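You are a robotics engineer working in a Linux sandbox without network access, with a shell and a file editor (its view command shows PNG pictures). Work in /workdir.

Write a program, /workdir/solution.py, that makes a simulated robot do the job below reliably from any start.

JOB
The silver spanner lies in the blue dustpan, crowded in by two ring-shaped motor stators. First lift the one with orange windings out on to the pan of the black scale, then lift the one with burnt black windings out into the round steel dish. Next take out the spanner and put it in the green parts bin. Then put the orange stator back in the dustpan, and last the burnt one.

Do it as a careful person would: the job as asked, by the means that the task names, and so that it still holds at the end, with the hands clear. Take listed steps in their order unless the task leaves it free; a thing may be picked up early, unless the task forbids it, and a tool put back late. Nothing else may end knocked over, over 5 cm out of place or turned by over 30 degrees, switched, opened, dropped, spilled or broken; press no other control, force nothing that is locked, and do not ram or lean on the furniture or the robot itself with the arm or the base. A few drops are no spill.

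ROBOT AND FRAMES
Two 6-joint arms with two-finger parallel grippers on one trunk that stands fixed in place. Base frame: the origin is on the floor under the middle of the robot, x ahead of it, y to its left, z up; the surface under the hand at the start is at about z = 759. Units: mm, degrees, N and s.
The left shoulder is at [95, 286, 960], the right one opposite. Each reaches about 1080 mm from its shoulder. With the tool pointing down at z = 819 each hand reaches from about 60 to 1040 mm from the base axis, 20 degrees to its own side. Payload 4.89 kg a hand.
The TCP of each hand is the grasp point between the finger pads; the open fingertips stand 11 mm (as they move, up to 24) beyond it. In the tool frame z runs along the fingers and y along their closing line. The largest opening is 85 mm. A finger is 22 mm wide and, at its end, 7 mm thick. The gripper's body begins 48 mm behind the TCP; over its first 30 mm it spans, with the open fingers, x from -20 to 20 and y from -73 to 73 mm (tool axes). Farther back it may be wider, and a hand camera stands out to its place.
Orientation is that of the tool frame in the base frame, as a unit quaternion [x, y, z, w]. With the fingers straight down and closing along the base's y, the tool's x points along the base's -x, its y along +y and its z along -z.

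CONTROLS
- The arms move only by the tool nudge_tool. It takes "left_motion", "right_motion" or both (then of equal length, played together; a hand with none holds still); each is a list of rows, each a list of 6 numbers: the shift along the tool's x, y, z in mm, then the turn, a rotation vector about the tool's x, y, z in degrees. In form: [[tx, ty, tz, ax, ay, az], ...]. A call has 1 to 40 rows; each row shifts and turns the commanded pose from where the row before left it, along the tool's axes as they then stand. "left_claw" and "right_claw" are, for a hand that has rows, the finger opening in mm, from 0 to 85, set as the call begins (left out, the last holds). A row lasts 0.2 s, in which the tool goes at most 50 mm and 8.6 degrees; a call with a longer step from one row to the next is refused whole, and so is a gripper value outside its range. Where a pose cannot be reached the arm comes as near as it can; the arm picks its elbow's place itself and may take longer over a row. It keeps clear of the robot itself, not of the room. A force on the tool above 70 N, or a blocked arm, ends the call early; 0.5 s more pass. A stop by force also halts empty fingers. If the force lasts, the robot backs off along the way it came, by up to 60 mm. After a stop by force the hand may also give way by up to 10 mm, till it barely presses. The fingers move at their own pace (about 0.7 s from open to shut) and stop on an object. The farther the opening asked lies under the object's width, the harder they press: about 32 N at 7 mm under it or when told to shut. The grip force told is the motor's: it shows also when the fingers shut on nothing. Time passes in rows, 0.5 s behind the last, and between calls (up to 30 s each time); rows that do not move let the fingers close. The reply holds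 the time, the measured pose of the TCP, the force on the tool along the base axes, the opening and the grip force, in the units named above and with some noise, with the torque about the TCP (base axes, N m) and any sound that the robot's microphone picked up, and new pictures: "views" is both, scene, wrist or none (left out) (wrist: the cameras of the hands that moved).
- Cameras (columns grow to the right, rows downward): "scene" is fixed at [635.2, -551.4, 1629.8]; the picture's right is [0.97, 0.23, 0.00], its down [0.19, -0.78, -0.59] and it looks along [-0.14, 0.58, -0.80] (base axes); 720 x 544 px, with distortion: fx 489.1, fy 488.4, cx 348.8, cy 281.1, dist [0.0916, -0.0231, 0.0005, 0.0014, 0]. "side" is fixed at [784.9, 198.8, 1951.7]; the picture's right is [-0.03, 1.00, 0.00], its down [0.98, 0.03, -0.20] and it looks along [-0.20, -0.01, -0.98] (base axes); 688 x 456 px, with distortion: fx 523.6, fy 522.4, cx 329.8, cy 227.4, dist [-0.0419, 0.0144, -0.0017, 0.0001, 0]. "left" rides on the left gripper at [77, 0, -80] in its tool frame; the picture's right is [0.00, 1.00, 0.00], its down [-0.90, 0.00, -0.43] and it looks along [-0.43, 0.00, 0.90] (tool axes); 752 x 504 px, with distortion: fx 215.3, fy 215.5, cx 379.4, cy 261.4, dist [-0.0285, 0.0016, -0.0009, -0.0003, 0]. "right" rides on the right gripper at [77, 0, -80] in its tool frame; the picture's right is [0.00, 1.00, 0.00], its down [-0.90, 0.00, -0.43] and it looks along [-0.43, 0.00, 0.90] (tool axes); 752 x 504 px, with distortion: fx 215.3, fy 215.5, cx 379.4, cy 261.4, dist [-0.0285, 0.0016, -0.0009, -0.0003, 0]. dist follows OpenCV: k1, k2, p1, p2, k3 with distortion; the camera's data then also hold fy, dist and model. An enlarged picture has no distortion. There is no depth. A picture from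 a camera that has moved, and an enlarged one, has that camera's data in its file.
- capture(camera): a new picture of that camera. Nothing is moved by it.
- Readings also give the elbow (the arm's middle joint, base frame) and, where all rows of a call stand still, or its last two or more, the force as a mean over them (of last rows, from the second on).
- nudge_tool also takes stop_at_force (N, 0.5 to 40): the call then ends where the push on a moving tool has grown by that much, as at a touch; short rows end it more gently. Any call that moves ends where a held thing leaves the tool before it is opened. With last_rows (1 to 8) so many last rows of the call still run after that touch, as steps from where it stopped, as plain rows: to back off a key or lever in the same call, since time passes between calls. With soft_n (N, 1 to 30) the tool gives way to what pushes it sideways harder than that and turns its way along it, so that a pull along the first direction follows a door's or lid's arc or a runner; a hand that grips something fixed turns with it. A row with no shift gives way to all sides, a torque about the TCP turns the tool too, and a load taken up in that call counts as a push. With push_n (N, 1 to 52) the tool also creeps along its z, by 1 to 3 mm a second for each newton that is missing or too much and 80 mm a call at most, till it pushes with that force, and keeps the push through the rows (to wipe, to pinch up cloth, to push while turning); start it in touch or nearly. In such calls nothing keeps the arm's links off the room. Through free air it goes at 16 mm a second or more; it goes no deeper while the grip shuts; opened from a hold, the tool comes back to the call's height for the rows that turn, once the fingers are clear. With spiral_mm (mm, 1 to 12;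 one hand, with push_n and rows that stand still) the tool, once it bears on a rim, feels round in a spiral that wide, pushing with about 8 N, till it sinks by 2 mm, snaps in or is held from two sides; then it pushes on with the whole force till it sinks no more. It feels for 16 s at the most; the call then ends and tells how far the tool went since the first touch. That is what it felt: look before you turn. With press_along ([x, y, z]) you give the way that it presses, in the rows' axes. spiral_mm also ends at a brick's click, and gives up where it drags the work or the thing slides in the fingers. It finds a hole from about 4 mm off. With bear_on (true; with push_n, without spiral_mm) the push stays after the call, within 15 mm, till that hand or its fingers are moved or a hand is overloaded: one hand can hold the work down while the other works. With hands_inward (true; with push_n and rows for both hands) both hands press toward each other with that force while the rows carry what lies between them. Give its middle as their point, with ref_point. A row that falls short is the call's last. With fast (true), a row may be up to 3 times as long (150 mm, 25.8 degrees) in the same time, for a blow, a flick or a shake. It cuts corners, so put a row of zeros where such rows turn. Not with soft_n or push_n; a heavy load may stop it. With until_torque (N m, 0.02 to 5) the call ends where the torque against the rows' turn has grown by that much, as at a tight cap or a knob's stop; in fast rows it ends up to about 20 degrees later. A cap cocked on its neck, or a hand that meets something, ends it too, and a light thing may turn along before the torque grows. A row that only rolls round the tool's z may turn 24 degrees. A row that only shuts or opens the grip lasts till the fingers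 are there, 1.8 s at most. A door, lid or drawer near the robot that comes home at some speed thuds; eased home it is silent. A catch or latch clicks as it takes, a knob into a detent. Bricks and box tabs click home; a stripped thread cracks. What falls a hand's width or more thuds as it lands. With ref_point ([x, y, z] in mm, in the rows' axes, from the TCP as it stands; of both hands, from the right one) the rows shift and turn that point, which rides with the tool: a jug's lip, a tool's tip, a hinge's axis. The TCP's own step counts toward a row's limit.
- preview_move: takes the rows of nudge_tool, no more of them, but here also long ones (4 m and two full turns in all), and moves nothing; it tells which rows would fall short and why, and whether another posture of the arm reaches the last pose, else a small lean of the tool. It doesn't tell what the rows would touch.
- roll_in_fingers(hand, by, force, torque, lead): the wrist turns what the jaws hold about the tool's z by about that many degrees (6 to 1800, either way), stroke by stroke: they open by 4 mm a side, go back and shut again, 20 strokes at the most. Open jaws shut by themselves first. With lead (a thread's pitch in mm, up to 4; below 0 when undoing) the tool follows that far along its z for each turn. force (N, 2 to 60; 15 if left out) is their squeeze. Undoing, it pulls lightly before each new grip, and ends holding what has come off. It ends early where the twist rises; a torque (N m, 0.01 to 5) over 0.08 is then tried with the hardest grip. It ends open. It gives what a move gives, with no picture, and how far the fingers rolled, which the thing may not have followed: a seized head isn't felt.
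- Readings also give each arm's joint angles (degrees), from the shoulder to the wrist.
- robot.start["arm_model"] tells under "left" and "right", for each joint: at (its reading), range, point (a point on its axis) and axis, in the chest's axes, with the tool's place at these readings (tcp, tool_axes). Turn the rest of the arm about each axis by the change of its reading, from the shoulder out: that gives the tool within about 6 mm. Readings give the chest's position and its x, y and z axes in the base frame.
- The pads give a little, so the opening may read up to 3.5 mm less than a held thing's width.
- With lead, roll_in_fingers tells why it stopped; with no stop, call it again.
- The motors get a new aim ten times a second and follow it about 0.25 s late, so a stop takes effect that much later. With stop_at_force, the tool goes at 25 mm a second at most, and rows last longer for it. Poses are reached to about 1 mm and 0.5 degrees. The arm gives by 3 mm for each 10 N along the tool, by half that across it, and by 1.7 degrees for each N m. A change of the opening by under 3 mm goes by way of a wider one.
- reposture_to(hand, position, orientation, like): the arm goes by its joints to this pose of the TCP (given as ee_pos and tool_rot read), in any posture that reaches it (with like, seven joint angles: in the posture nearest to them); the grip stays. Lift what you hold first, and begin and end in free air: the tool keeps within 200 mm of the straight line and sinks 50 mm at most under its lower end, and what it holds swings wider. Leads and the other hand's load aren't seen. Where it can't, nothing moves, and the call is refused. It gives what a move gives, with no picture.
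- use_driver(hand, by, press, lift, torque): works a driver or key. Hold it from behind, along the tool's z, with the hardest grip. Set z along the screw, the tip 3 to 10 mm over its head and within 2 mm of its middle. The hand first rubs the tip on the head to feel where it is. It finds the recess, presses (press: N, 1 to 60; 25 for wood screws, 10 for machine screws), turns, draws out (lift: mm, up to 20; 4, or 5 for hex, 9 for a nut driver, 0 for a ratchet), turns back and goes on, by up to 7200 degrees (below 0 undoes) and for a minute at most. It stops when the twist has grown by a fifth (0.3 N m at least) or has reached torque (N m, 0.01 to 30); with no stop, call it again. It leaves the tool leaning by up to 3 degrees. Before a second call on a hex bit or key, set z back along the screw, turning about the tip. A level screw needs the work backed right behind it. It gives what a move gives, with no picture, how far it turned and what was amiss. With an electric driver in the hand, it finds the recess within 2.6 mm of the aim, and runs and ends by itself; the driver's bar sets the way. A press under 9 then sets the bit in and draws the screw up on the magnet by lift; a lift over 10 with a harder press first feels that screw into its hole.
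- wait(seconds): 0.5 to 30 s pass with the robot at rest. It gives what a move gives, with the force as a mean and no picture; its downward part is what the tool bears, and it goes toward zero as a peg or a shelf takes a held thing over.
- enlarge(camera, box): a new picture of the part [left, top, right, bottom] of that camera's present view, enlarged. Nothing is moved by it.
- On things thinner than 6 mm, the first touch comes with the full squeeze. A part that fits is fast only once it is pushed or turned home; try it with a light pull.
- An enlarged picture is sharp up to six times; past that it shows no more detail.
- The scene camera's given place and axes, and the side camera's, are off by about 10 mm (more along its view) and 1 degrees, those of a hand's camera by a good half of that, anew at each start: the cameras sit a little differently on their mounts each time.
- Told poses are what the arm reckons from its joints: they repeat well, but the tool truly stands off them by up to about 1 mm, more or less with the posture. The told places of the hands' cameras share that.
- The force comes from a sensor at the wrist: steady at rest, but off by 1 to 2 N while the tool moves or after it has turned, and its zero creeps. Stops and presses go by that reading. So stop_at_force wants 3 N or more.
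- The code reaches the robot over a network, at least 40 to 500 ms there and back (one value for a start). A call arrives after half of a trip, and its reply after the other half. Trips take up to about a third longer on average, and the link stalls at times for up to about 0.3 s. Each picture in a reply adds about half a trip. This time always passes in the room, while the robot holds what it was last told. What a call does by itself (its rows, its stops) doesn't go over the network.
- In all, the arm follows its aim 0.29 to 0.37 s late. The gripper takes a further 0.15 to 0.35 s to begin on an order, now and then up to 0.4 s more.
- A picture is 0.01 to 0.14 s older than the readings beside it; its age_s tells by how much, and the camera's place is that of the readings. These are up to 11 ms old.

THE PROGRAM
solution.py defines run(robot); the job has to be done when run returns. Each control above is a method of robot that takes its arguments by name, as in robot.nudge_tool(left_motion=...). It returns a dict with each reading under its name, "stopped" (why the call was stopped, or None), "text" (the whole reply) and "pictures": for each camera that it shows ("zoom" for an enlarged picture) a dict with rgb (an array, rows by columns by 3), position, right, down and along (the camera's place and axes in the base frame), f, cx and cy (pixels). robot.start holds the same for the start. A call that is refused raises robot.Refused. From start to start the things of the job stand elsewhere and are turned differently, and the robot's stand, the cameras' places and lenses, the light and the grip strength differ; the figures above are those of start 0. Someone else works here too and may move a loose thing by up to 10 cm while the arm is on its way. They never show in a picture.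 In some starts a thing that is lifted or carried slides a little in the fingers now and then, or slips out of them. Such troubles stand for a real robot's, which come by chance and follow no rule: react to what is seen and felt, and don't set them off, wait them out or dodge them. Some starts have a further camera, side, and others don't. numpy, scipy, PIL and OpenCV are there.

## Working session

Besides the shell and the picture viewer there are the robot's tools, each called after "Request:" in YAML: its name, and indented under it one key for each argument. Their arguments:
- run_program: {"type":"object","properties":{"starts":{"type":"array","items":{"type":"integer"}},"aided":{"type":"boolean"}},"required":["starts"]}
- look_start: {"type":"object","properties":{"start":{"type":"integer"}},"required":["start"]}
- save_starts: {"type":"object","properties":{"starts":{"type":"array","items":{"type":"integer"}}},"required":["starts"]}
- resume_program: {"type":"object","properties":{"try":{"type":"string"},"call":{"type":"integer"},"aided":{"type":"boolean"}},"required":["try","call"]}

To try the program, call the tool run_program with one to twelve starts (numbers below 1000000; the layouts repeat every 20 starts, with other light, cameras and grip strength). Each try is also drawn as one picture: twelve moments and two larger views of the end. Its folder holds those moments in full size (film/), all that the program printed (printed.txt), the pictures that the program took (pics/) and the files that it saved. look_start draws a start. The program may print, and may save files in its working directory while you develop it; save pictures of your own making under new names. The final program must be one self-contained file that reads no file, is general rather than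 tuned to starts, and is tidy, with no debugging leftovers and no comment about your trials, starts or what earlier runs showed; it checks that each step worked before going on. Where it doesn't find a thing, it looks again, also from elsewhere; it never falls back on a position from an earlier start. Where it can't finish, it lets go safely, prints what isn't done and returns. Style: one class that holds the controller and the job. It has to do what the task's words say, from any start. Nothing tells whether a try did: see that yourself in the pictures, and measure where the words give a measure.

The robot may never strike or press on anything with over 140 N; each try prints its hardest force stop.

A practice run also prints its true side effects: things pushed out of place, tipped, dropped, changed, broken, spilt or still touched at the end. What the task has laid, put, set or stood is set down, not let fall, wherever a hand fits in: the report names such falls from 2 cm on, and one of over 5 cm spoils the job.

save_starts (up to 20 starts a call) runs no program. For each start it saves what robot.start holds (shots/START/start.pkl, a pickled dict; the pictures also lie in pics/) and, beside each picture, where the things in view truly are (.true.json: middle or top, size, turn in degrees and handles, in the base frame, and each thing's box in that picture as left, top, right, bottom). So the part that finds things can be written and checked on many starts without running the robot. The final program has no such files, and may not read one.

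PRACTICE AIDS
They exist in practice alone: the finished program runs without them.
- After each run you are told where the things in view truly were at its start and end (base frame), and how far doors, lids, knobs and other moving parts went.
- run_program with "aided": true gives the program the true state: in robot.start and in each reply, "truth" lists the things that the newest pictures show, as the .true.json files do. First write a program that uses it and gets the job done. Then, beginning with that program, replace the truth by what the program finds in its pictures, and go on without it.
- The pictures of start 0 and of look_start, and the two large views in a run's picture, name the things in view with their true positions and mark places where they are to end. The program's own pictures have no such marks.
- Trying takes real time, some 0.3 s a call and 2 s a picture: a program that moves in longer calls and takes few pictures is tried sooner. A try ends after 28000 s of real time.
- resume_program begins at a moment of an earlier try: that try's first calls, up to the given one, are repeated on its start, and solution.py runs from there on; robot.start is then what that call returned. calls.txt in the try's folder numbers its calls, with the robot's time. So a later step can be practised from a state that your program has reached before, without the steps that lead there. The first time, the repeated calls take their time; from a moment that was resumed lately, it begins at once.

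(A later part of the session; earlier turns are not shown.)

```bash
cd /workdir; cat src/p3* src/p4*
```

```text
# ---------------------------------------------------------------- vision

def make_view(picture, mount=np.zeros(6), cover=()):
    """A picture with its camera. mount: how the camera sits off its told place; cover: boxes that ride with it."""
    told = pose(picture["position"], Rotation.from_matrix(
        np.column_stack([picture["right"], picture["down"], picture["along"]])).as_matrix())
    view = compose(told, pose(mount[:3], turn(mount[3:])))
    view.told, view.rgb = told, np.ascontiguousarray(picture["rgb"])
    view.focus = np.array([picture["f"], picture.get("fy", picture["f"])])
    view.centre = np.array([picture["cx"], picture["cy"]])
    view.lens = np.array(picture.get("dist", np.zeros(5)), float)
    view.clear = np.zeros(view.rgb.shape[:2], np.uint8)
    view.clear[2:-2, 2:-2] = 1
    for b in cover:
        points = surface_points([Record(pos=b.pos, rot=b.rot, half=b.half + 2)], 30)
        points = points[to_local(view, points)[:, 2] > 15]
        if len(points) > 2:
            cv2.fillConvexPoly(view.clear, cv2.convexHull(project(view, points).astype(np.int32)), 0)
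    view.gain = 215 / max(np.percentile(view.rgb[::4, ::4].max(2)[view.clear[::4, ::4] > 0], 92), 90)
    view.edges = edge_field(view.rgb, view.gain)
    view.grain = max(0.7, 3 * np.sqrt(np.percentile(np.linalg.norm(view.edges[::4, ::4], axis=2), 30)))
    return view


def project(view, points):
    local = to_local(view, points)
    depth = np.maximum(local[..., 2], 1.0)
    x, y = local[..., 0] / depth, local[..., 1] / depth
    k1, k2, p1, p2, k3 = view.lens[:5]
    r2 = np.minimum(x * x + y * y, 6.0)
    radial = 1 + r2 * (k1 + r2 * (k2 + r2 * k3))
    bent = np.stack([x * radial + 2 * p1 * x * y + p2 * (r2 + 2 * x * x),
                     y * radial + 2 * p2 * x * y + p1 * (r2 + 2 * y * y)], -1)
    return np.clip(bent * view.focus + view.centre, -5000, 5000).astype(np.float32)


def sample(image, pixels, method=cv2.INTER_LINEAR):
    """The image's values at a list or a table of pixels; zero outside it."""
    table = pixels.reshape(len(pixels), -1, 2)
    return cv2.remap(image, table, None, method).reshape(pixels.shape[:-1] + image.shape[2:])


def edge_field(rgb, gain):
    """Per pixel, the squared colour gradient as a vector at twice its angle, so that its sign drops out."""
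    lab = cv2.GaussianBlur(cv2.cvtColor(np.clip(rgb * np.float32(gain / 255), 0, 1), cv2.COLOR_RGB2Lab), (0, 0), 0.8)
    dx, dy = (cv2.Sobel(lab, cv2.CV_32F, i, 1 - i, scale=1 / 8) for i in (1, 0))
    return np.dstack([(dx * dx - dy * dy).sum(2), 2 * (dx * dy).sum(2)])


def colour_mask(colour, rgb, gain):
    r, g, b = np.moveaxis(rgb * np.float32(gain), -1, 0)
    if colour == "dark":
        return (np.maximum(r, b) < 105) & (b - r < 35) & (g - r < 20)
    if colour == "blue":
        return b - r > 0.25 * (b + 15)
    if colour == "green":
        return g - np.maximum(r, b) > 0.13 * (g + 15)
    if colour == "warm":
        return (r - b > 0.28 * (r + 12)) & (r > g)
    return (r - g > 0.3 * r) & (r - b > 0.45 * r) & (r > 95)


def level_map(view, area, z, cell):
    """The picture laid on the level z, rows along x and columns along y, and where it shows that level."""
    xs, ys = np.meshgrid(np.arange(area[0], area[1], cell), np.arange(area[2], area[3], cell), indexing="ij")
    pixels = project(view, np.dstack([xs, ys, np.full(xs.shape, z)]))
    stride = np.median(np.linalg.norm(np.diff(pixels[::8], axis=1), axis=2))
    image = cv2.GaussianBlur(view.rgb, (0, 0), min(0.4 * stride, 5)) if stride > 1.5 else view.rgb
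    return sample(image, pixels), sample(view.clear, pixels, cv2.INTER_NEAREST)


def search(model, views, area, z, count=4):
    """The likeliest poses of a model that lies level with its origin at height z, within the area."""
    cell = model.cell
    radius = np.linalg.norm(model.edges[:, :2], axis=1).max() + cell * 3
    pad = int(radius / cell)
    wide = (area[0] - pad * cell, area[1] + pad * cell, area[2] - pad * cell, area[3] + pad * cell)
    edges = model.edges[(abs(model.edges[:, 5]) < 0.5) & (model.edges[:, 2] > -1)]
    points = edges[:, :3] + np.cross(edges[:, 3:6], Z) * edges[:, 6:]
    normals = np.exp(-2j * np.arctan2(edges[:, 3], -edges[:, 4])) / len(edges)
    band = max(8.0, 4 * cell)
    layers = []
    for key in np.unique(np.round(points[:, 2] / band)):
        chosen = np.round(points[:, 2] / band) == key
        layers.append((None, points[chosen], normals[chosen]))
    layers += [(colour, spots, np.full(len(spots), 0.35 / len(spots) / len(model.patches))) for colour, spots in model.patches]
    spectra = []
    for colour, spots, _ in layers:
        total, seen = 0, 0
        for view in views:
            rgb, clear = level_map(view, wide, z + spots[:, 2].mean(), cell)
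            if colour:
                evidence = colour_mask(colour, rgb, view.gain).astype(np.float32)
            else:
                field = edge_field(rgb, view.gain)
                power = np.linalg.norm(field, axis=2)
                evidence = (-field[..., 0] + 1j * field[..., 1]) / (0.5 * power + 0.7 * cv2.GaussianBlur(power, (0, 0), 2.5) + 2)
            clear = cv2.erode(clear, np.ones((5, 5), np.uint8))
            total, seen = total + evidence * clear, seen + clear
        rows, columns = total.shape
        size = (fft.next_fast_len(rows), fft.next_fast_len(columns))
        spectra.append(fft.fft2((total / np.maximum(seen, 1)).astype(np.complex64), size))
    best, best_yaw = np.full(size, -np.inf), np.zeros(size)
    for yaw in np.linspace(0, model.period, max(1, int(np.radians(model.period) * radius / cell / 2.2)), endpoint=False):
        total = 0
        for (colour, spots, weights), spectrum in zip(layers, spectra):
            cells = np.round(spots @ turn(Z * yaw).T / cell).astype(int)
            kernel = np.zeros(size, np.complex64)
            np.add.at(kernel, (-cells[:, 0], -cells[:, 1]), weights * (1 if colour else np.exp(-2j * np.radians(yaw))))
            total = total + spectrum * fft.fft2(kernel)
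        score = fft.ifft2(total).real
        best_yaw[score > best] = yaw
        best = np.maximum(best, score)
    best, best_yaw = best[pad:rows - pad, pad:columns - pad], best_yaw[pad:rows - pad, pad:columns - pad]
    peaks = np.argwhere(best == ndimage.maximum_filter(best, 5))
    peaks = peaks[np.argsort(-best[tuple(peaks.T)])[:count]]
    return [pose([area[0] + i * cell, area[2] + j * cell, z], turn(Z * best_yaw[i, j])) for i, j in peaks]


def match_edges(view, points, tangents, radii, reach):
    """For each edge sample: its normal across the line of sight, how far along it the picture has a like edge
    (within about the reach), and how plain that edge is, from 0 to 1."""
    normals = unit(np.cross(tangents, points - view.pos))
    points = points + normals * radii[:, None]
    pixel = np.linalg.norm(points - view.pos, axis=1).mean() / view.focus[0]
    reach = max(reach, 0.8 * pixel)
    steps = np.linspace(-2 * reach, 2 * reach, 2 * int(np.clip(3 * reach / pixel, 6, 40)) + 1)
    run = project(view, points + tangents) - project(view, points)
    across = 2 * np.arctan2(run[:, 0], -run[:, 1])
    field = sample(view.edges, project(view, points[:, None] + steps[:, None] * normals[:, None]))
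    along = field[..., 0] * np.cos(across)[:, None] + field[..., 1] * np.sin(across)[:, None]
    strength = np.sqrt(np.maximum(along, 0))
    before, here, after = strength[:, :-2], strength[:, 1:-1], strength[:, 2:]
    aligned = (along > 0.75 * np.linalg.norm(field, axis=2))[:, 1:-1]
    plain = ((here > before) & (here >= after) & aligned) * here ** 2 / (here ** 2 + view.grain ** 2)
    plain = plain * np.exp(-0.5 * (steps[1:-1] / reach) ** 2)
    pick = (np.arange(len(points)), (plain * here ** 0.25).argmax(1))
    bend = np.minimum(before[pick] - 2 * here[pick] + after[pick], -1e-6)
    offsets = steps[1:-1][pick[1]] + np.clip((before[pick] - after[pick]) / (2 * bend), -0.5, 0.5) * (steps[1] - steps[0])
    return normals, offsets, plain[pick]


def visible_edges(model, frame, view, others):
    points = to_world(frame, model.edges[:, :3])
    shown = sample(view.clear, project(view, points), cv2.INTER_NEAREST) > 0
    flanks = points + unit(np.cross(model.edges[:, 3:6] @ frame.rot.T, points - view.pos)) * model.edges[:, 6:] * 1.4
    return model.edges[shown & ~hidden_by(placed(frame, model.solids) + list(others), view.pos, flanks)]


def fit(model, frame, views, others=(), level=True, reach=6.0):
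    """Draw a model on to the edges in the views. A level fit keeps its height and tilt. The result has a
    quality (the share of its visible edges that the pictures bear out) and how much of it was visible."""
    frame = pose(frame.pos, frame.rot)
    lever = np.linalg.norm(model.edges[:, :3], axis=1).mean()
    free = np.array([1, 1, not level, not level, not level, model.period > 0], bool)
    reaches = [r for r in (10, 6, 6, 4, 4, 2.5, 2.5, 1.6, 1.2, 1.0, 1.0) if r <= reach]
    for index, reach in enumerate(reaches):
        if index % 3 == 0:
            shown = [(view, visible_edges(model, frame, view, others)) for view in views]
            shown = [(view, edges) for view, edges in shown if len(edges) > 5]
        if not shown:
            return Record(quality=0.0, share=0.0, **vars(frame))
        rows, offsets, plain = [], [], []
        for view, edges in shown:
            points = to_world(frame, edges[:, :3])
            normals, offset, weight = match_edges(view, points, edges[:, 3:6] @ frame.rot.T, edges[:, 6], reach)
            rows.append(np.hstack([normals, np.cross(points - frame.pos, normals) / lever])[:, free])
            offsets.append(offset)
            plain.append(weight)
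        rows, offsets, plain = np.vstack(rows), np.concatenate(offsets), np.concatenate(plain)
        step, weights = np.zeros(6), plain
        for _ in range(3):
            step[free] = np.linalg.solve(rows.T @ (rows * weights[:, None]) + 0.1 * np.eye(free.sum()), rows.T @ (offsets * weights))
            weights = plain / (1 + ((offsets - rows @ step[free]) / (0.5 * reach)) ** 2)
        frame = pose(frame.pos + step[:3], turn(np.degrees(step[3:] / lever)) @ frame.rot)
    return Record(quality=float(plain.mean()), share=max(len(edges) for _, edges in shown) / len(model.edges), **vars(frame))


def colour_share(colour, points, views, others=()):
    """The share of the visible points that have this colour."""
    hits = []
    for view in views:
        pixels = project(view, points)
        shown = (sample(view.clear, pixels, cv2.INTER_NEAREST) > 0) & ~hidden_by(others, view.pos, points)
        hits += list(colour_mask(colour, sample(view.rgb, pixels), view.gain)[shown])
    return float(np.mean(hits)) if hits else 0.0



def match_patches(first, second, window):
    """Cells of two grey maps (each with its mask) that show the same detail: rows of (i, j, i, j)."""
    half, pairs = 8, []
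    mask = first[1] & second[1]
    spots = cv2.goodFeaturesToTrack(first[0], 250, 0.01, 6, mask=mask, blockSize=7)
    for j, i in [] if spots is None else spots[:, 0].astype(int):
        span = half + window
        if min(i, j, mask.shape[0] - 1 - i, mask.shape[1] - 1 - j) < span:
            continue
        likeness = cv2.matchTemplate(second[0][i - span:i + span + 1, j - span:j + span + 1],
                                     first[0][i - half:i + half + 1, j - half:j + half + 1], cv2.TM_CCOEFF_NORMED)
        a, b = np.unravel_index(likeness.argmax(), likeness.shape)
        if likeness[a, b] < 0.8 or min(a, b) == 0 or max(a, b) == 2 * window:
            continue
        top = likeness[a - 1:a + 2, b - 1:b + 2]
        twist = (top[2, 2] + top[0, 0] - top[2, 0] - top[0, 2]) / 4
        bend = np.array([[top[2, 1] + top[0, 1] - 2 * top[1, 1], twist], [twist, top[1, 2] + top[1, 0] - 2 * top[1, 1]]])
        if np.linalg.eigvalsh(bend)[1] < -0.01:
            fine = np.linalg.solve(bend, [(top[2, 1] - top[0, 1]) / 2, (top[1, 2] - top[1, 0]) / 2])
            pairs.append((i, j, i + a - window - fine[0], j + b - window - fine[1]))
    return np.array(pairs).reshape(-1, 4)


def remounted(view, mount):
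    return Record(**{**vars(view), **vars(compose(view.told, pose(mount[:3], turn(mount[3:]))))})


def calibrate(views, area):
    """How a hand's camera sits off its told place, and how many details bear that out: with the right
    answer, the lines of sight to one detail from two poses of the hand meet."""
    z, cell, mount = BENCH + 20, 1.5, np.zeros(6)

    def sight_lines(view, cells):
        return to_local(view, np.column_stack([area[0] + cells[:, 0] * cell, area[2] + cells[:, 1] * cell, np.full(len(cells), z)]))

    def gaps(trial):
        eyes = [remounted(view, trial) for view in views]
        return np.concatenate([unit(np.cross(first @ eyes[a].rot.T, second @ eyes[b].rot.T)) @ (eyes[b].pos - eyes[a].pos)
                               for a, b, first, second in pairs])

    for window, tolerances in ((22, (4, 1.5)), (14, (1.5, 0.6))):
        views = [remounted(view, mount) for view in views]
        maps = [(cv2.GaussianBlur(cv2.cvtColor(rgb, cv2.COLOR_RGB2GRAY).astype(np.float32), (0, 0), 0.8),
                 cv2.erode(clear, np.ones((17, 17), np.uint8))) for rgb, clear in (level_map(view, area, z, cell) for view in views)]
        pairs = []
        for a, b in itertools.combinations(range(len(views)), 2):
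            cells = match_patches(maps[a], maps[b], window)
            pairs.append((a, b, sight_lines(views[a], cells[:, :2]), sight_lines(views[b], cells[:, 2:])))
        for tolerance in tolerances:
            mount = least_squares(lambda trial: np.r_[gaps(trial), trial / [20, 20, 20, 2, 2, 2]], mount,
                                  loss="cauchy", f_scale=tolerance).x
    return mount, int((abs(gaps(mount)) < 0.8).sum())
```

```bash
cd /workdir; sed -n 1,330p src/p5_job.py
```

```text
# ---------------------------------------------------------------- paths

def hand_turned(facing=0.0, lean=0.0):
    """Fingers down, the hand camera looking along the heading `facing`, and the fingers leaning that way."""
    return turn(Z * facing) @ turn(-Y * lean) @ FINGERS_DOWN


def facing_of(tool):
    return wrap(heading(tool.rot[:, 1]) - 90)


def way_out(tool):
    """The steepest direction in which the fingers slide off what is between them."""
    return unit(Z - tool.rot[2, 1] * tool.rot[:, 1])


def at_height(frame, z):
    return pose([frame.pos[0], frame.pos[1], z], frame.rot)


def around(point, reach_x, reach_y=None):
    return (point[0] - reach_x, point[0] + reach_x, point[1] - (reach_y or reach_x), point[1] + (reach_y or reach_x))


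def trace(start, goals, step, swing=7.0):
    """Poses from the start through the goals, a step and a swing apart at most. The hand never turns through its back."""
    poses = []
    for goal in goals:
        first, last = facing_of(start), facing_of(goal)
        base = turn(-Z * first) @ start.rot
        tilt = turn_vector(turn(-Z * last) @ goal.rot @ base.T)
        count = int(np.ceil(max(np.linalg.norm(goal.pos - start.pos) / step, (abs(last - first) + np.linalg.norm(tilt)) / swing) - 1e-3))
        poses += [pose(start.pos + (goal.pos - start.pos) * t, turn(Z * (first + (last - first) * t)) @ turn(tilt * t) @ base)
                  for t in np.arange(1, count + 1) / max(count, 1)]
        start = goal
    return poses


def rows_through(start, poses):
    steps = [relative(before, after) for before, after in zip([start] + poses, poses)]
    return [[float(value) for value in (*step.pos, *turn_vector(step.rot))] for step in steps]


def height_map(boxes, margin, cell=4.0):
    """A function that gives, for points, the height of the tallest box within the margin of each."""
    origin, heights = np.array([200.0, -1000.0]), np.full((int(1000 / cell), int(2200 / cell)), BENCH, np.float32)
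    for points in sorted(map(corners, boxes), key=lambda points: points[:, 2].max()):
        cells = np.round((points[:, :2] - origin) / cell).astype(np.int32)
        cv2.fillConvexPoly(heights, cv2.convexHull(cells[:, ::-1].copy()), float(points[:, 2].max()))
    heights = cv2.dilate(heights, cv2.getStructuringElement(cv2.MORPH_ELLIPSE, (2 * round(margin / cell) + 1,) * 2))
    return lambda points: heights[tuple(np.clip(np.round((points[:, :2] - origin) / cell), 0, np.array(heights.shape) - 1).astype(int).T)]


# ---------------------------------------------------------------- the controller and the job

class SpannerJob:
    STEPS = (("orange stator", "scale"), ("burnt stator", "dish"), ("spanner", "bin"),
             ("orange stator", "dustpan"), ("burnt stator", "dustpan"))
    SIDES = {"right": -1, "left": 1}
    ATTEMPTS = 10
    CRUISE = BENCH + 190      # an empty hand passes over everything at this height
    HOVER = 70                # the last look before a grasp is from this far above it
    WRIST = 242               # from the TCP back to the wrist
    EASY_STRETCH = 785        # from the shoulder to the wrist, with the elbow well bent
    FULL_STRETCH = 820
    AMPLE = 10                # more clearance than this is no better
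    FAIR, GOOD = 0.42, 0.55   # qualities of a fit: enough to believe it, and enough to seek no better

    def __init__(self, robot):
        self.robot = robot
        self.state = dict(robot.start)
        self.mounts = {hand: np.zeros(6) for hand in self.SIDES}
        self.hand = None            # the hand at work; the other one is parked
        self.load = None            # what it holds: its name, its pose in the tool frame and where it was picked
        self.things = {}            # name: pose as last seen
        self.unsure = set(SHAPES)   # things that want a close look before they are relied on
        self.homes = {}             # where the stators lay in the dustpan's frame
        self.front = self.back = None   # between these x the bench is known to be there and the air above it free

    # ------------------------------------------------------------ moving

    def tool(self):
        return pose(self.state[self.hand + "_ee_pos"], Rotation.from_quat(self.state[self.hand + "_tool_rot"]).as_matrix())

    def width(self):
        return float(np.clip(self.state[self.hand + "_width"], 0, 85))

    def move(self, goals, step=42.0, opening=None, rest=0, **options):
        """Go through the goals, then stand still for `rest` rows. False if the move was stopped on the way."""
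        rows = rows_through(self.tool(), trace(self.tool(), goals, step)) + [[0.0] * 6] * rest
        if opening is not None:
            options[self.hand + "_claw"] = float(opening)
        for first in range(0, len(rows), 40):
            self.state.update(self.robot.nudge_tool(**{self.hand + "_motion": rows[first:first + 40]}, **options))
            if self.state["stopped"]:
                return False
        return True

    def arrived(self, goal):
        off = relative(goal, self.tool())
        return np.linalg.norm(off.pos) < 4 and np.linalg.norm(turn_vector(off.rot)) < 3

    def can_follow(self, goals):
        rows = rows_through(self.tool(), trace(self.tool(), goals, 300, 60))
        return "would fall short" not in self.robot.preview_move(**{self.hand + "_motion": rows})["text"]

    def stretch(self, hand, tool):
        """How far the arm has to stretch for a pose."""
        shoulder = np.add(self.robot.start["chest position"], self.robot.start["arm_model"][hand]["point"][0])
        arm = tool.pos - self.WRIST * tool.rot[:, 2] - shoulder
        return float(np.hypot(np.hypot(arm[0], arm[1]) - 100, arm[2]))

    def nearer_hand(self, points):
        """The hand that reaches all the points more easily; the one at work stays while it is nearly as good."""
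        def effort(hand):
            stretch = max(self.stretch(hand, pose([point[0], point[1], self.CRUISE], FINGERS_DOWN)) for point in points)
            return 0 if hand == self.hand and stretch < self.EASY_STRETCH - 60 else stretch
        return min(self.SIDES, key=effort)

    def way_to(self, goal):
        """Way points for the empty hand: up, along the front of the bench, and down."""
        start = self.tool()
        first, last = (at_height(end, max(end.pos[2], self.CRUISE)) for end in (start, goal))
        lane = []
        if abs(first.pos[1] - last.pos[1]) > 160 and self.back is not None:
            lane = [shifted(end, X * min(0, self.back - 120 - end.pos[0])) for end in (first, last)]
        return [first, *lane, last, goal]

    def go_to(self, goal, opening=None):
        return self.move(self.way_to(goal), opening=opening, rest=2) and self.arrived(goal)

    def park(self):
        self.go_to(pose([400, 560 * self.SIDES[self.hand], self.CRUISE + 130], FINGERS_DOWN), opening=85)

    def use(self, hand):
        if hand != self.hand:
            if self.hand:
                self.park()
            self.hand = hand

    # ------------------------------------------------------------ seeing

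    def solids(self, without=()):
        """The boxes of all things that are not in the hand."""
        return [b for name, frame in self.things.items() if name not in without and not (self.load and self.load.name == name)
                for b in placed(frame, SHAPES[name].solids)]

    def view_of(self, picture):
        cover = hand_solids(self.width())[:8]
        if self.load:
            cover += placed(self.load.frame, SHAPES[self.load.name].solids)
        return make_view(picture, self.mounts[self.hand], placed(self.tool(), cover))

    def wide_view(self):
        return self.view_of(self.robot.capture(camera=self.hand)["pictures"][self.hand])

    def close_view(self, wide, point):
        """An enlarged picture of the surroundings of a point."""
        size = np.array(wide.rgb.shape[1::-1])
        half = np.clip(wide.focus[0] * 115 / np.linalg.norm(point - wide.pos) / size[1], 0.1, 0.3) * size
        middle = np.clip(project(wide, point), half, size - half)
        bounds = [int(value) for value in (*(middle - half), *(middle + half))]
        return self.view_of(self.robot.enlarge(camera=self.hand, box=bounds)["pictures"]["zoom"])

    def ground(self, point):
        """The height of the floor of whatever stands at a point, or of the bench."""
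        floors = [b for name, frame in self.things.items() if not SHAPES[name].loose for b in placed(frame, SHAPES[name].solids[:1])]
        return max([BENCH] + [b.pos[2] + b.half[2] for b in floors if (abs(to_local(b, point)) < b.half)[:2].all()])

    def laid_flat(self, name, frame):
        """The pose of a thing at this place and heading when it lies level on what is beneath."""
        model = SHAPES[name]
        z = self.ground(frame.pos) + model.rest if model.loose else BENCH
        return pose([frame.pos[0], frame.pos[1], z], turn(Z * heading(frame.rot[:, 0])))

    def match(self, name, guess, views, others, in_depth):
        """Fit a thing from a guess. In depth, its height and tilt are measured too. A wrong colour gives no quality."""
        model = SHAPES[name]
        found = fit(model, guess, views, others, level=not in_depth, reach=6 if model.loose else 10)
        if in_depth:
            flat = self.laid_flat(name, found)
            if name == "spanner":
                found.rot = flat.rot @ turn(-Y * np.degrees(np.arcsin(found.rot[2, 0])))
            if abs(found.pos[2] - flat.pos[2]) < 6 and slope(found.rot[:, 2]) < (4 if name == "spanner" else 6):
                found = fit(model, flat, views, others, reach=4)
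        if name.endswith("stator"):
            copper = colour_share("copper", to_world(found, model.patches[0][1]), views, others)
            right_colour = (copper > 0.15) == (name == "orange stator")
        else:
            right_colour = all(colour_share(colour, to_world(found, points), views, others) > 0.4 for colour, points in model.patches)
        sunk = found.pos[2] < BENCH + model.rest - 8
        found.quality *= (right_colour and not sunk) * min(1.0, found.share / 0.3)
        return found

    def guesses(self, name, views, area):
        """Poses worth a fit, from a search of each view for the thing lying level in the area."""
        model = SHAPES[name]
        z = BENCH + model.rest + (7 if model.loose else 0)
        for view in views:
            for guess in search(model, [view], area, z):
                drop = self.laid_flat(name, guess).pos[2] - view.pos[2]
                yield view, pose(view.pos + (guess.pos - view.pos) * drop / (z - view.pos[2]), guess.rot)

    def find(self, name, views, area, in_depth=False):
        """Find a thing in the views, first where it was last seen, then anywhere in the area, and last, in
        depth, lying askew on something. True if it was found; then its pose is brought up to date."""
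        others = self.solids(without=[name])
        fits = [self.match(name, self.things[name], views, others, in_depth)] if name in self.things else []

        def best():
            return max(fits, key=lambda found: found.quality, default=Record(quality=0.0))

        if best().quality < self.GOOD and area:
            guesses = list(self.guesses(name, views, area))
            fits += [self.match(name, guess, views, others, in_depth) for _, guess in guesses]
            if best().quality < self.GOOD and in_depth:
                tilts = [0 * X, 22 * Y, -22 * Y] + ([] if name == "spanner" else [22 * X, -22 * X])
                for (view, guess), rise, tilt in itertools.product(guesses, (15, 35, 55), tilts):
                    sight = view.pos - guess.pos
                    fits.append(self.match(name, pose(guess.pos + sight * rise / sight[2], guess.rot @ turn(tilt)), views, others, True))
        if best().quality < self.FAIR:
            return False
        self.things[name] = best()
        return True

    def refresh(self, views, spot, without=()):
        """Follow the things near a spot that ought to show in the views."""
        for name, frame in list(self.things.items()):
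            model = SHAPES[name]
            if name in without or (self.load and self.load.name == name):
                continue
            if np.linalg.norm((frame.pos - spot)[:2]) < (170 if model.loose else 420):
                others = self.solids(without=[name])
                shown = [view for view in views if len(visible_edges(model, frame, view, others)) > 0.35 * len(model.edges)]
                if shown and not self.find(name, shown, around(frame.pos, 130)):
                    self.unsure.add(name)

    def vantage(self, spot, facing, aside):
        """A pose above a spot from which the hand camera sees it well, within easy reach and clear of the back."""
        for lean in (0, 10, 20, 30):
            rot = hand_turned(facing, lean)
            tool = pose(spot + rot[:, 2] * (self.CRUISE - spot[2]) / rot[2, 2] + rot[:, 1] * aside - X * 10, rot)
            overreach = to_world(tool, surface_points(hand_solids(85), 50))[:, 0].max() - max(self.back, spot[0] + 50)
            tool = shifted(tool, -X * max(0, overreach))
            if self.stretch(self.hand, tool) < self.EASY_STRETCH:
                return tool
        return None

    def inspect(self, name, spot, facing):
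        """Look at a spot from two sides and find a thing near it."""
        spot = np.array([spot[0], spot[1], BENCH + 25])
        self.use(self.nearer_hand([spot]))
        stations = [tool for tool in (self.vantage(spot, facing, aside) for aside in (-45, 45)) if tool]
        wide, close = [], []
        for station in sorted(stations, key=lambda tool: np.linalg.norm(tool.pos - self.tool().pos)):
            if self.go_to(station, opening=85):
                wide.append(self.wide_view())
                if SHAPES[name].loose:
                    close.append(self.close_view(wide[-1], spot))
        self.refresh(wide, spot, without=[name])
        in_depth = len(close) == 2
        return (bool(close) and self.find(name, close, around(spot, 110), in_depth)
                or bool(wide) and self.find(name, wide, around(spot, 200, 260), in_depth))

    def locate(self, name):
        """Get a close look at a thing: where it was last seen, and failing that along the bench, from all sides."""
        middle = self.things["dustpan"].pos
        last = self.things[name].pos if name in self.things else middle
        bench = sorted((middle + [-20, y, 0] for y in range(-450, 751, 200)), key=lambda spot: abs(spot[1] - last[1]))
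        holders = [frame.pos for other, frame in self.things.items() if SHAPES[name].loose and not SHAPES[other].loose]
        for spot, facing in [(last, 0), (last, 60), (last, -60)] + [(spot, 0) for spot in bench] + list(itertools.product(holders, (70, -70))):
            for _ in range(3):
                if not self.inspect(name, spot, facing):
                    break
                seen = self.things[name].pos
                if np.linalg.norm((seen - spot)[:2]) < 45:
                    self.unsure.discard(name)
                    return True
                spot = seen
        print(f"The {name} is nowhere to be seen.")
        return False

    def find_dustpan(self):
        """Get a first idea of where the work is: from the pictures at the start, or else from along the bench."""
        area = (400, 1000, -550, 550)
        for camera, picture in sorted(self.robot.start["pictures"].items(), key=lambda item: item[0] not in self.SIDES):
            if self.find("dustpan", [make_view(picture)], area) and self.things["dustpan"].quality > self.GOOD:
                return True
        for y in (0, 300, -300):
            if "dustpan" not in self.things:
                self.use("right" if y <= 0 else "left")
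                if self.go_to(pose([480, y, self.CRUISE + 150], FINGERS_DOWN)):
                    self.find("dustpan", [self.wide_view()], area)
        return "dustpan" in self.things

    def calibrate_camera(self):
        """Look at the dustpan from all round, to learn how the working hand's camera sits. Gives the views."""
        middle, side = self.things["dustpan"].pos, self.SIDES[self.hand]
        views = []
        for x, y, z, facing, lean in ((-130, 240, 100, 0, 0), (-130, 130, 10, -45, 20), (-50, 60, 10, 0, -12),
                                      (-170, 0, 0, 0, 28), (-130, -70, 10, 40, 15),
                                      (-110, 60, 60, -25, 0), (-90, 150, 0, -70, 10), (-100, 0, 80, 25, 10)):
            if self.go_to(pose([middle[0] + x, middle[1] + y * side, self.CRUISE + z], hand_turned(facing * side, lean))):
                views.append(self.wide_view())
            if len(views) >= 5:
                self.mounts[self.hand], support = calibrate(views, around(middle + X * 50, 270, 450))
                if support > 120:
                    return [remounted(view, self.mounts[self.hand]) for view in views]
        print(f"The {self.hand} hand's camera could not be calibrated.")
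        return []

    def survey(self):
        """Calibrate both hand cameras and find all the things."""
        if not self.find_dustpan():
            print("The dustpan is nowhere to be seen.")
            return False
        views = []
        self.use("right")
        for hand in ("left", "right"):
            self.use(hand)
            views.append(self.calibrate_camera())
            if not views[-1]:
                return False
        middle = self.things["dustpan"].pos
        for name, model in SHAPES.items():
            area = around(middle, 160) if model.loose or name == "dustpan" else around(middle + Y * 100, 200, 750)
            self.find(name, [views[0][0], views[0][2], views[1][0], views[1][2]], area)
        outline = np.vstack([corners(b) for b in placed(self.things["dustpan"], SHAPES["dustpan"].solids)])
```

```bash
cd /workdir; sed -n 331,600p src/p5_job.py
```

```text
        self.front, self.back = outline[:, 0].min(), outline[:, 0].max()
        return all(name in self.things or self.locate(name) for name in SHAPES)

    # ------------------------------------------------------------ planning

    def lies_in(self, name, target):
        model, thing = SHAPES[target], self.things[name]
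        off = to_local(self.things[target], thing.pos) - model.middle - Z * SHAPES[name].rest
        if name == "spanner":
            ends = to_local(self.things[target], to_world(thing, [X * 80, -X * 80]))
            return bool((abs(off[:2]) < model.room).all() and (abs(ends) < (125, 78, 135)).all() and off[2] < 70)
        return bool((abs(off[:2]) < model.room).all() and abs(off[2]) < 6 and slope(thing.rot[:, 2]) < 8)

    def strain(self, tool, points):
        """The cost of a pose of the hand: for a stretched arm, a far-turned wrist and reaching out to the back."""
        stretch = self.stretch(self.hand, at_height(tool, self.CRUISE))
        if stretch > self.FULL_STRETCH or abs(facing_of(tool)) > 130:
            return np.inf
        return (0.3 * max(0, stretch - self.EASY_STRETCH) + 0.02 * abs(facing_of(tool)) + 0.1 * slope(tool.rot[:, 2])
                + 0.2 * max(0, to_world(tool, points)[:, 0].max() - self.back))

    def crowding(self, obstacles, points):
        """The cost of the points being near the obstacles; infinite where they would touch."""
        clearance = distance_to(obstacles, points)
        return np.inf if clearance < 1 else 3 * max(0, self.AMPLE - clearance)

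    def grasps(self, name):
        """Ways to grip a thing as it lies, the best first: (cost, the tool's pose in the thing's frame)."""
        thing, model = self.things[name], SHAPES[name]
        obstacles = self.solids(without=[name]) + [box((0, 2000), (-2000, 2000), (0, BENCH))]
        points = surface_points(hand_solids(model.opening))
        options = []
        if name == "spanner":
            tip = fingertip(model.opening)
            for facing, lean, along in itertools.product((0, 180), (0, 12, -12, 24, -24), (0, -12, 12, -25, 25)):
                rot = hand_turned(facing, lean)
                options.append((0.3 * abs(along), pose(X * (along - 3) - Z * model.rest - rot[:, 2] * tip, rot), 11))
        else:
            for facing, lean, rise in itertools.product((0, 90, 180, 270), (0, 10, -10, 20, -20, 35, -35), (0, 7)):
                options.append((rise + 0.05 * abs(lean), pose(Z * rise, hand_turned(facing, lean)), 0))
        rated = []
        for cost, grasp, spare in options:
            tool = compose(thing, grasp)
            cost += self.strain(tool, points)
            if cost < np.inf:
                cost += self.crowding(obstacles, to_world(tool, points) + Z * spare)
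            if cost < np.inf:
                rated.append((cost, grasp))
        return sorted(rated, key=lambda option: option[0])

    def seat(self, name, target, grasp):
        """The best pose of the tool for setting the thing down in the target with this grasp: (cost, pose)."""
        frame, model, thing = self.things[target], SHAPES[target], SHAPES[name]
        obstacles = self.solids(without=[name])
        points = np.vstack([surface_points(hand_solids(thing.opening)), to_local(grasp, surface_points(thing.solids))])
        home = self.homes[name] if target == "dustpan" else model.middle
        facing = facing_of(compose(self.things[name], grasp))
        offsets = [0 * X] + [turn(Z * angle) @ X * reach for reach in (4, 8, 16, 30, 50, 75, 100) for angle in range(0, 360, 45)]
        options = []
        for offset, yaw in itertools.product(offsets, range(0, 360, model.seat_turn)):
            spot = np.array([*(home + offset)[:2], model.middle[2] + thing.rest])
            if (abs(spot - model.middle)[:2] < model.room - 8).all():
                tool = compose(compose(frame, pose(spot, turn(Z * yaw))), grasp)
                options.append((0.4 * np.linalg.norm(offset) + 0.02 * abs(facing_of(tool) - facing) + self.strain(tool, points[::7]), tool))
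        best = (np.inf, None)
        for cost, tool in sorted(options, key=lambda option: option[0]):
            if cost >= best[0]:
                break
            cost += self.crowding(obstacles, to_world(tool, points) + Z * (self.AMPLE + 2))
            if cost < best[0]:
                best = (cost, tool)
        return best

    def plan(self, name, target):
        """The best grasp with which the thing can be both picked up and set down in the target, and its seat."""
        first = self.nearer_hand([self.things[name].pos, self.things[target].pos])
        for hand in sorted(self.SIDES, key=lambda hand: hand != first):
            self.use(hand)
            plans = []
            for cost, grasp in self.grasps(name):
                if len(plans) < 3 or cost < sorted(plan[0] for plan in plans)[0] and len(plans) < 12:
                    seat_cost, seat = self.seat(name, target, grasp)
                    if seat:
                        plans.append((cost + seat_cost, grasp, seat))
            for _, grasp, seat in sorted(plans, key=lambda plan: plan[0]):
                pick = compose(self.things[name], grasp)
                if self.can_follow(self.way_to(pick) + [at_height(pick, self.CRUISE), at_height(seat, self.CRUISE), seat]):
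                    return Record(grasp=grasp, seat=seat)
        print(f"No hand fits round the {name} as it lies and takes it to the {target}.")
        return None

    def route(self, start, goal):
        """Poses for carrying the load from the start to above the goal: low, and over as few things as may be."""
        heights = height_map(self.solids(), margin=18)
        load = surface_points(placed(self.load.frame, SHAPES[self.load.name].solids), 20)
        points = np.vstack([load, surface_points(hand_solids(self.width()), 20)])
        along = goal.pos[1] - start.pos[1]
        routes = []
        for lane in np.arange(self.front + 40, max(start.pos[0], goal.pos[0], self.front + 40) + 10, 10):
            bends = [shifted(end, [lane - end.pos[0], np.sign(way) * min(abs(lane - end.pos[0]), abs(along) / 3), 0])
                     for end, way in ((start, along), (goal, -along))]
            poses = [start] + trace(start, bends + [goal], 28)
            bodies = [to_world(at_height(tool, 0), points) for tool in poses]
            beneath = np.mean([heights(body[:len(load)]).max() - BENCH + 10 * max(0, body[:, 0].max() - self.back + 25) for body in bodies])
            length = np.linalg.norm(np.diff([tool.pos[:2] for tool in poses], axis=0), axis=1).sum()
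            routes.append(((beneath + 20) * length, poses, bodies))
        _, poses, bodies = min(routes, key=lambda route: route[0])
        levels = [max((heights(body) - body[:, 2]).max() + 28, start.pos[2], goal.pos[2] + 28) for body in bodies]
        levels = np.maximum.accumulate(levels[1:] + levels[-1:])
        for index in range(len(levels) - 1, 0, -1):
            levels[index - 1] = max(levels[index - 1], levels[index] - 22)
        return [at_height(tool, level) for tool, level in zip(poses, levels)]

    # ------------------------------------------------------------ handling

    def holding(self):
        """Whether the load is still between the fingers. If not, it is to be looked for beneath them."""
        model = SHAPES[self.load.name]
        if 0.6 * model.width < self.width() < model.width + 9 and "left the tool" not in (self.state["stopped"] or ""):
            return True
        print(f"The {self.load.name} is not in the fingers.")
        self.let_go()
        self.state.update(self.robot.wait(seconds=1.0))
        return False

    def let_go(self):
        """Open the fingers and draw them off the load."""
        load, self.load = self.load, None
        model = SHAPES[load.name]
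        self.things[load.name] = self.laid_flat(load.name, compose(self.tool(), load.frame))
        self.move([], opening=model.opening, rest=3)
        self.back_off()

    def back_off(self):
        tool = self.tool()
        clear = shifted(tool, way_out(tool) * 30)
        self.move([shifted(tool, way_out(tool) * 8), clear, at_height(clear, max(clear.pos[2], self.CRUISE))], step=30)

    def pick(self, name, grasp):
        """Take a last look from just above the thing, feel down around it and grip it."""
        model, planned = SHAPES[name], self.things[name]
        tool = compose(planned, grasp)
        if not self.go_to(shifted(tool, way_out(tool) * self.HOVER), opening=max(model.opening, 45)):
            return False
        seen = self.find(name, [self.close_view(self.wide_view(), planned.pos)], None)
        if not seen or np.linalg.norm(self.things[name].pos - planned.pos) > 6:
            print(f"The {name} is no longer seen where it was.")
            return False
        tool = compose(self.things[name], grasp)
        up = way_out(tool)
        self.move([shifted(tool, up * 55)], opening=model.opening, rest=1)
        if name == "spanner":
            touched = not self.move([shifted(tool, -up * 9)], step=3, stop_at_force=4)
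            around_it = (self.tool().pos - tool.pos) @ up < 4.5
            if touched and around_it:
                self.move([shifted(self.tool(), up * 1.0)])
        else:
            self.move([tool], step=4, stop_at_force=6)
            around_it = (self.tool().pos - tool.pos) @ up < 5
        if not around_it:
            print(f"The fingers met something on their way down to the {name}.")
            self.back_off()
            return False
        self.move([], opening=0, rest=3)
        self.load = Record(name=name, frame=relative(self.tool(), self.things[name]), origin=self.tool())
        self.load.frame.pos[1] = 0
        return self.holding()

    def carry(self, goal):
        """Bring the load to above the goal."""
        start = self.tool()
        lifted = shifted(start, way_out(start) * 8)
        poses = self.route(lifted, goal)
        self.move([lifted] + trace(lifted, poses[:1], 20) + poses[1:], rest=2)
        return self.holding() and self.arrived(poses[-1])

    def set_down(self, goal):
        """Feel down till the load stands, and let go. False if it was lost or met something too high up."""
        light = self.load.name == "spanner"
        for force in (4, 8, 12) if light else (5, 5, 5):
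            self.move([shifted(goal, -Z * 15)], step=3.6, stop_at_force=force)
            if not self.holding():
                return False
            if self.tool().pos[2] - goal.pos[2] < (10 if light else 22):
                self.let_go()
                return True
        print(f"The {self.load.name} met something on its way down.")
        return False

    def deliver(self, target, goal):
        """Carry the load to the target, look that this is still there, and set the load down in it."""
        name, grasp = self.load.name, relative(self.load.frame, pose(0 * X))
        for _ in range(4):
            if not (goal and self.carry(goal)):
                break
            above = self.tool()
            if not self.find(target, [self.wide_view()], around(self.things[target].pos, 130)):
                print(f"The {target} is no longer seen where it was.")
                break
            goal = self.seat(name, target, grasp)[1]
            if goal and np.linalg.norm((goal.pos - above.pos)[:2]) < 12 and abs(facing_of(goal) - facing_of(above)) < 20:
                self.move([at_height(goal, above.pos[2])])
                if self.set_down(goal) or not self.load:
                    return
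                self.move([above], step=20)
        if self.load:
            self.unsure.add(target)
            self.put_back()

    def put_back(self):
        """Set the load down again where it was picked up, or failing that on whatever is beneath it."""
        origin = self.load.origin
        if self.carry(origin) and self.set_down(origin) or not self.load:
            return
        self.move([at_height(self.tool(), BENCH)], step=3.6, stop_at_force=6)
        self.let_go()

    def transfer(self, name, target):
        """Bring a thing into the target, and see that it lies there."""
        for attempt in range(self.ATTEMPTS + 1):
            if not ((target not in self.unsure or self.locate(target)) and self.locate(name)):
                return False
            if self.lies_in(name, target):
                return True
            self.homes.setdefault(name, to_local(self.things["dustpan"], self.things[name].pos))
            plan = self.plan(name, target) if attempt < self.ATTEMPTS else None
            if plan and self.pick(name, plan.grasp):
                self.deliver(target, plan.seat)
        return False

    # ------------------------------------------------------------ the job

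    def run(self):
        undone = list(self.STEPS)
        try:
            if self.survey():
                while undone and self.transfer(*undone[0]):
                    print("The {} lies in the {}.".format(*undone.pop(0)).replace("in the scale", "on the scale"))
                if not undone:
                    undone = [step for step in self.STEPS[2:] if not (self.lies_in(*step) or self.transfer(*step))]
        except self.robot.Refused as refusal:
            print(f"The robot refused a call: {refusal}")
        if self.load:
            self.put_back()
        if self.hand:
            self.park()
        for name, target in undone:
            print(f"Not done: the {name} to the {target}.")


def run(robot):
    SpannerJob(robot).run()
```

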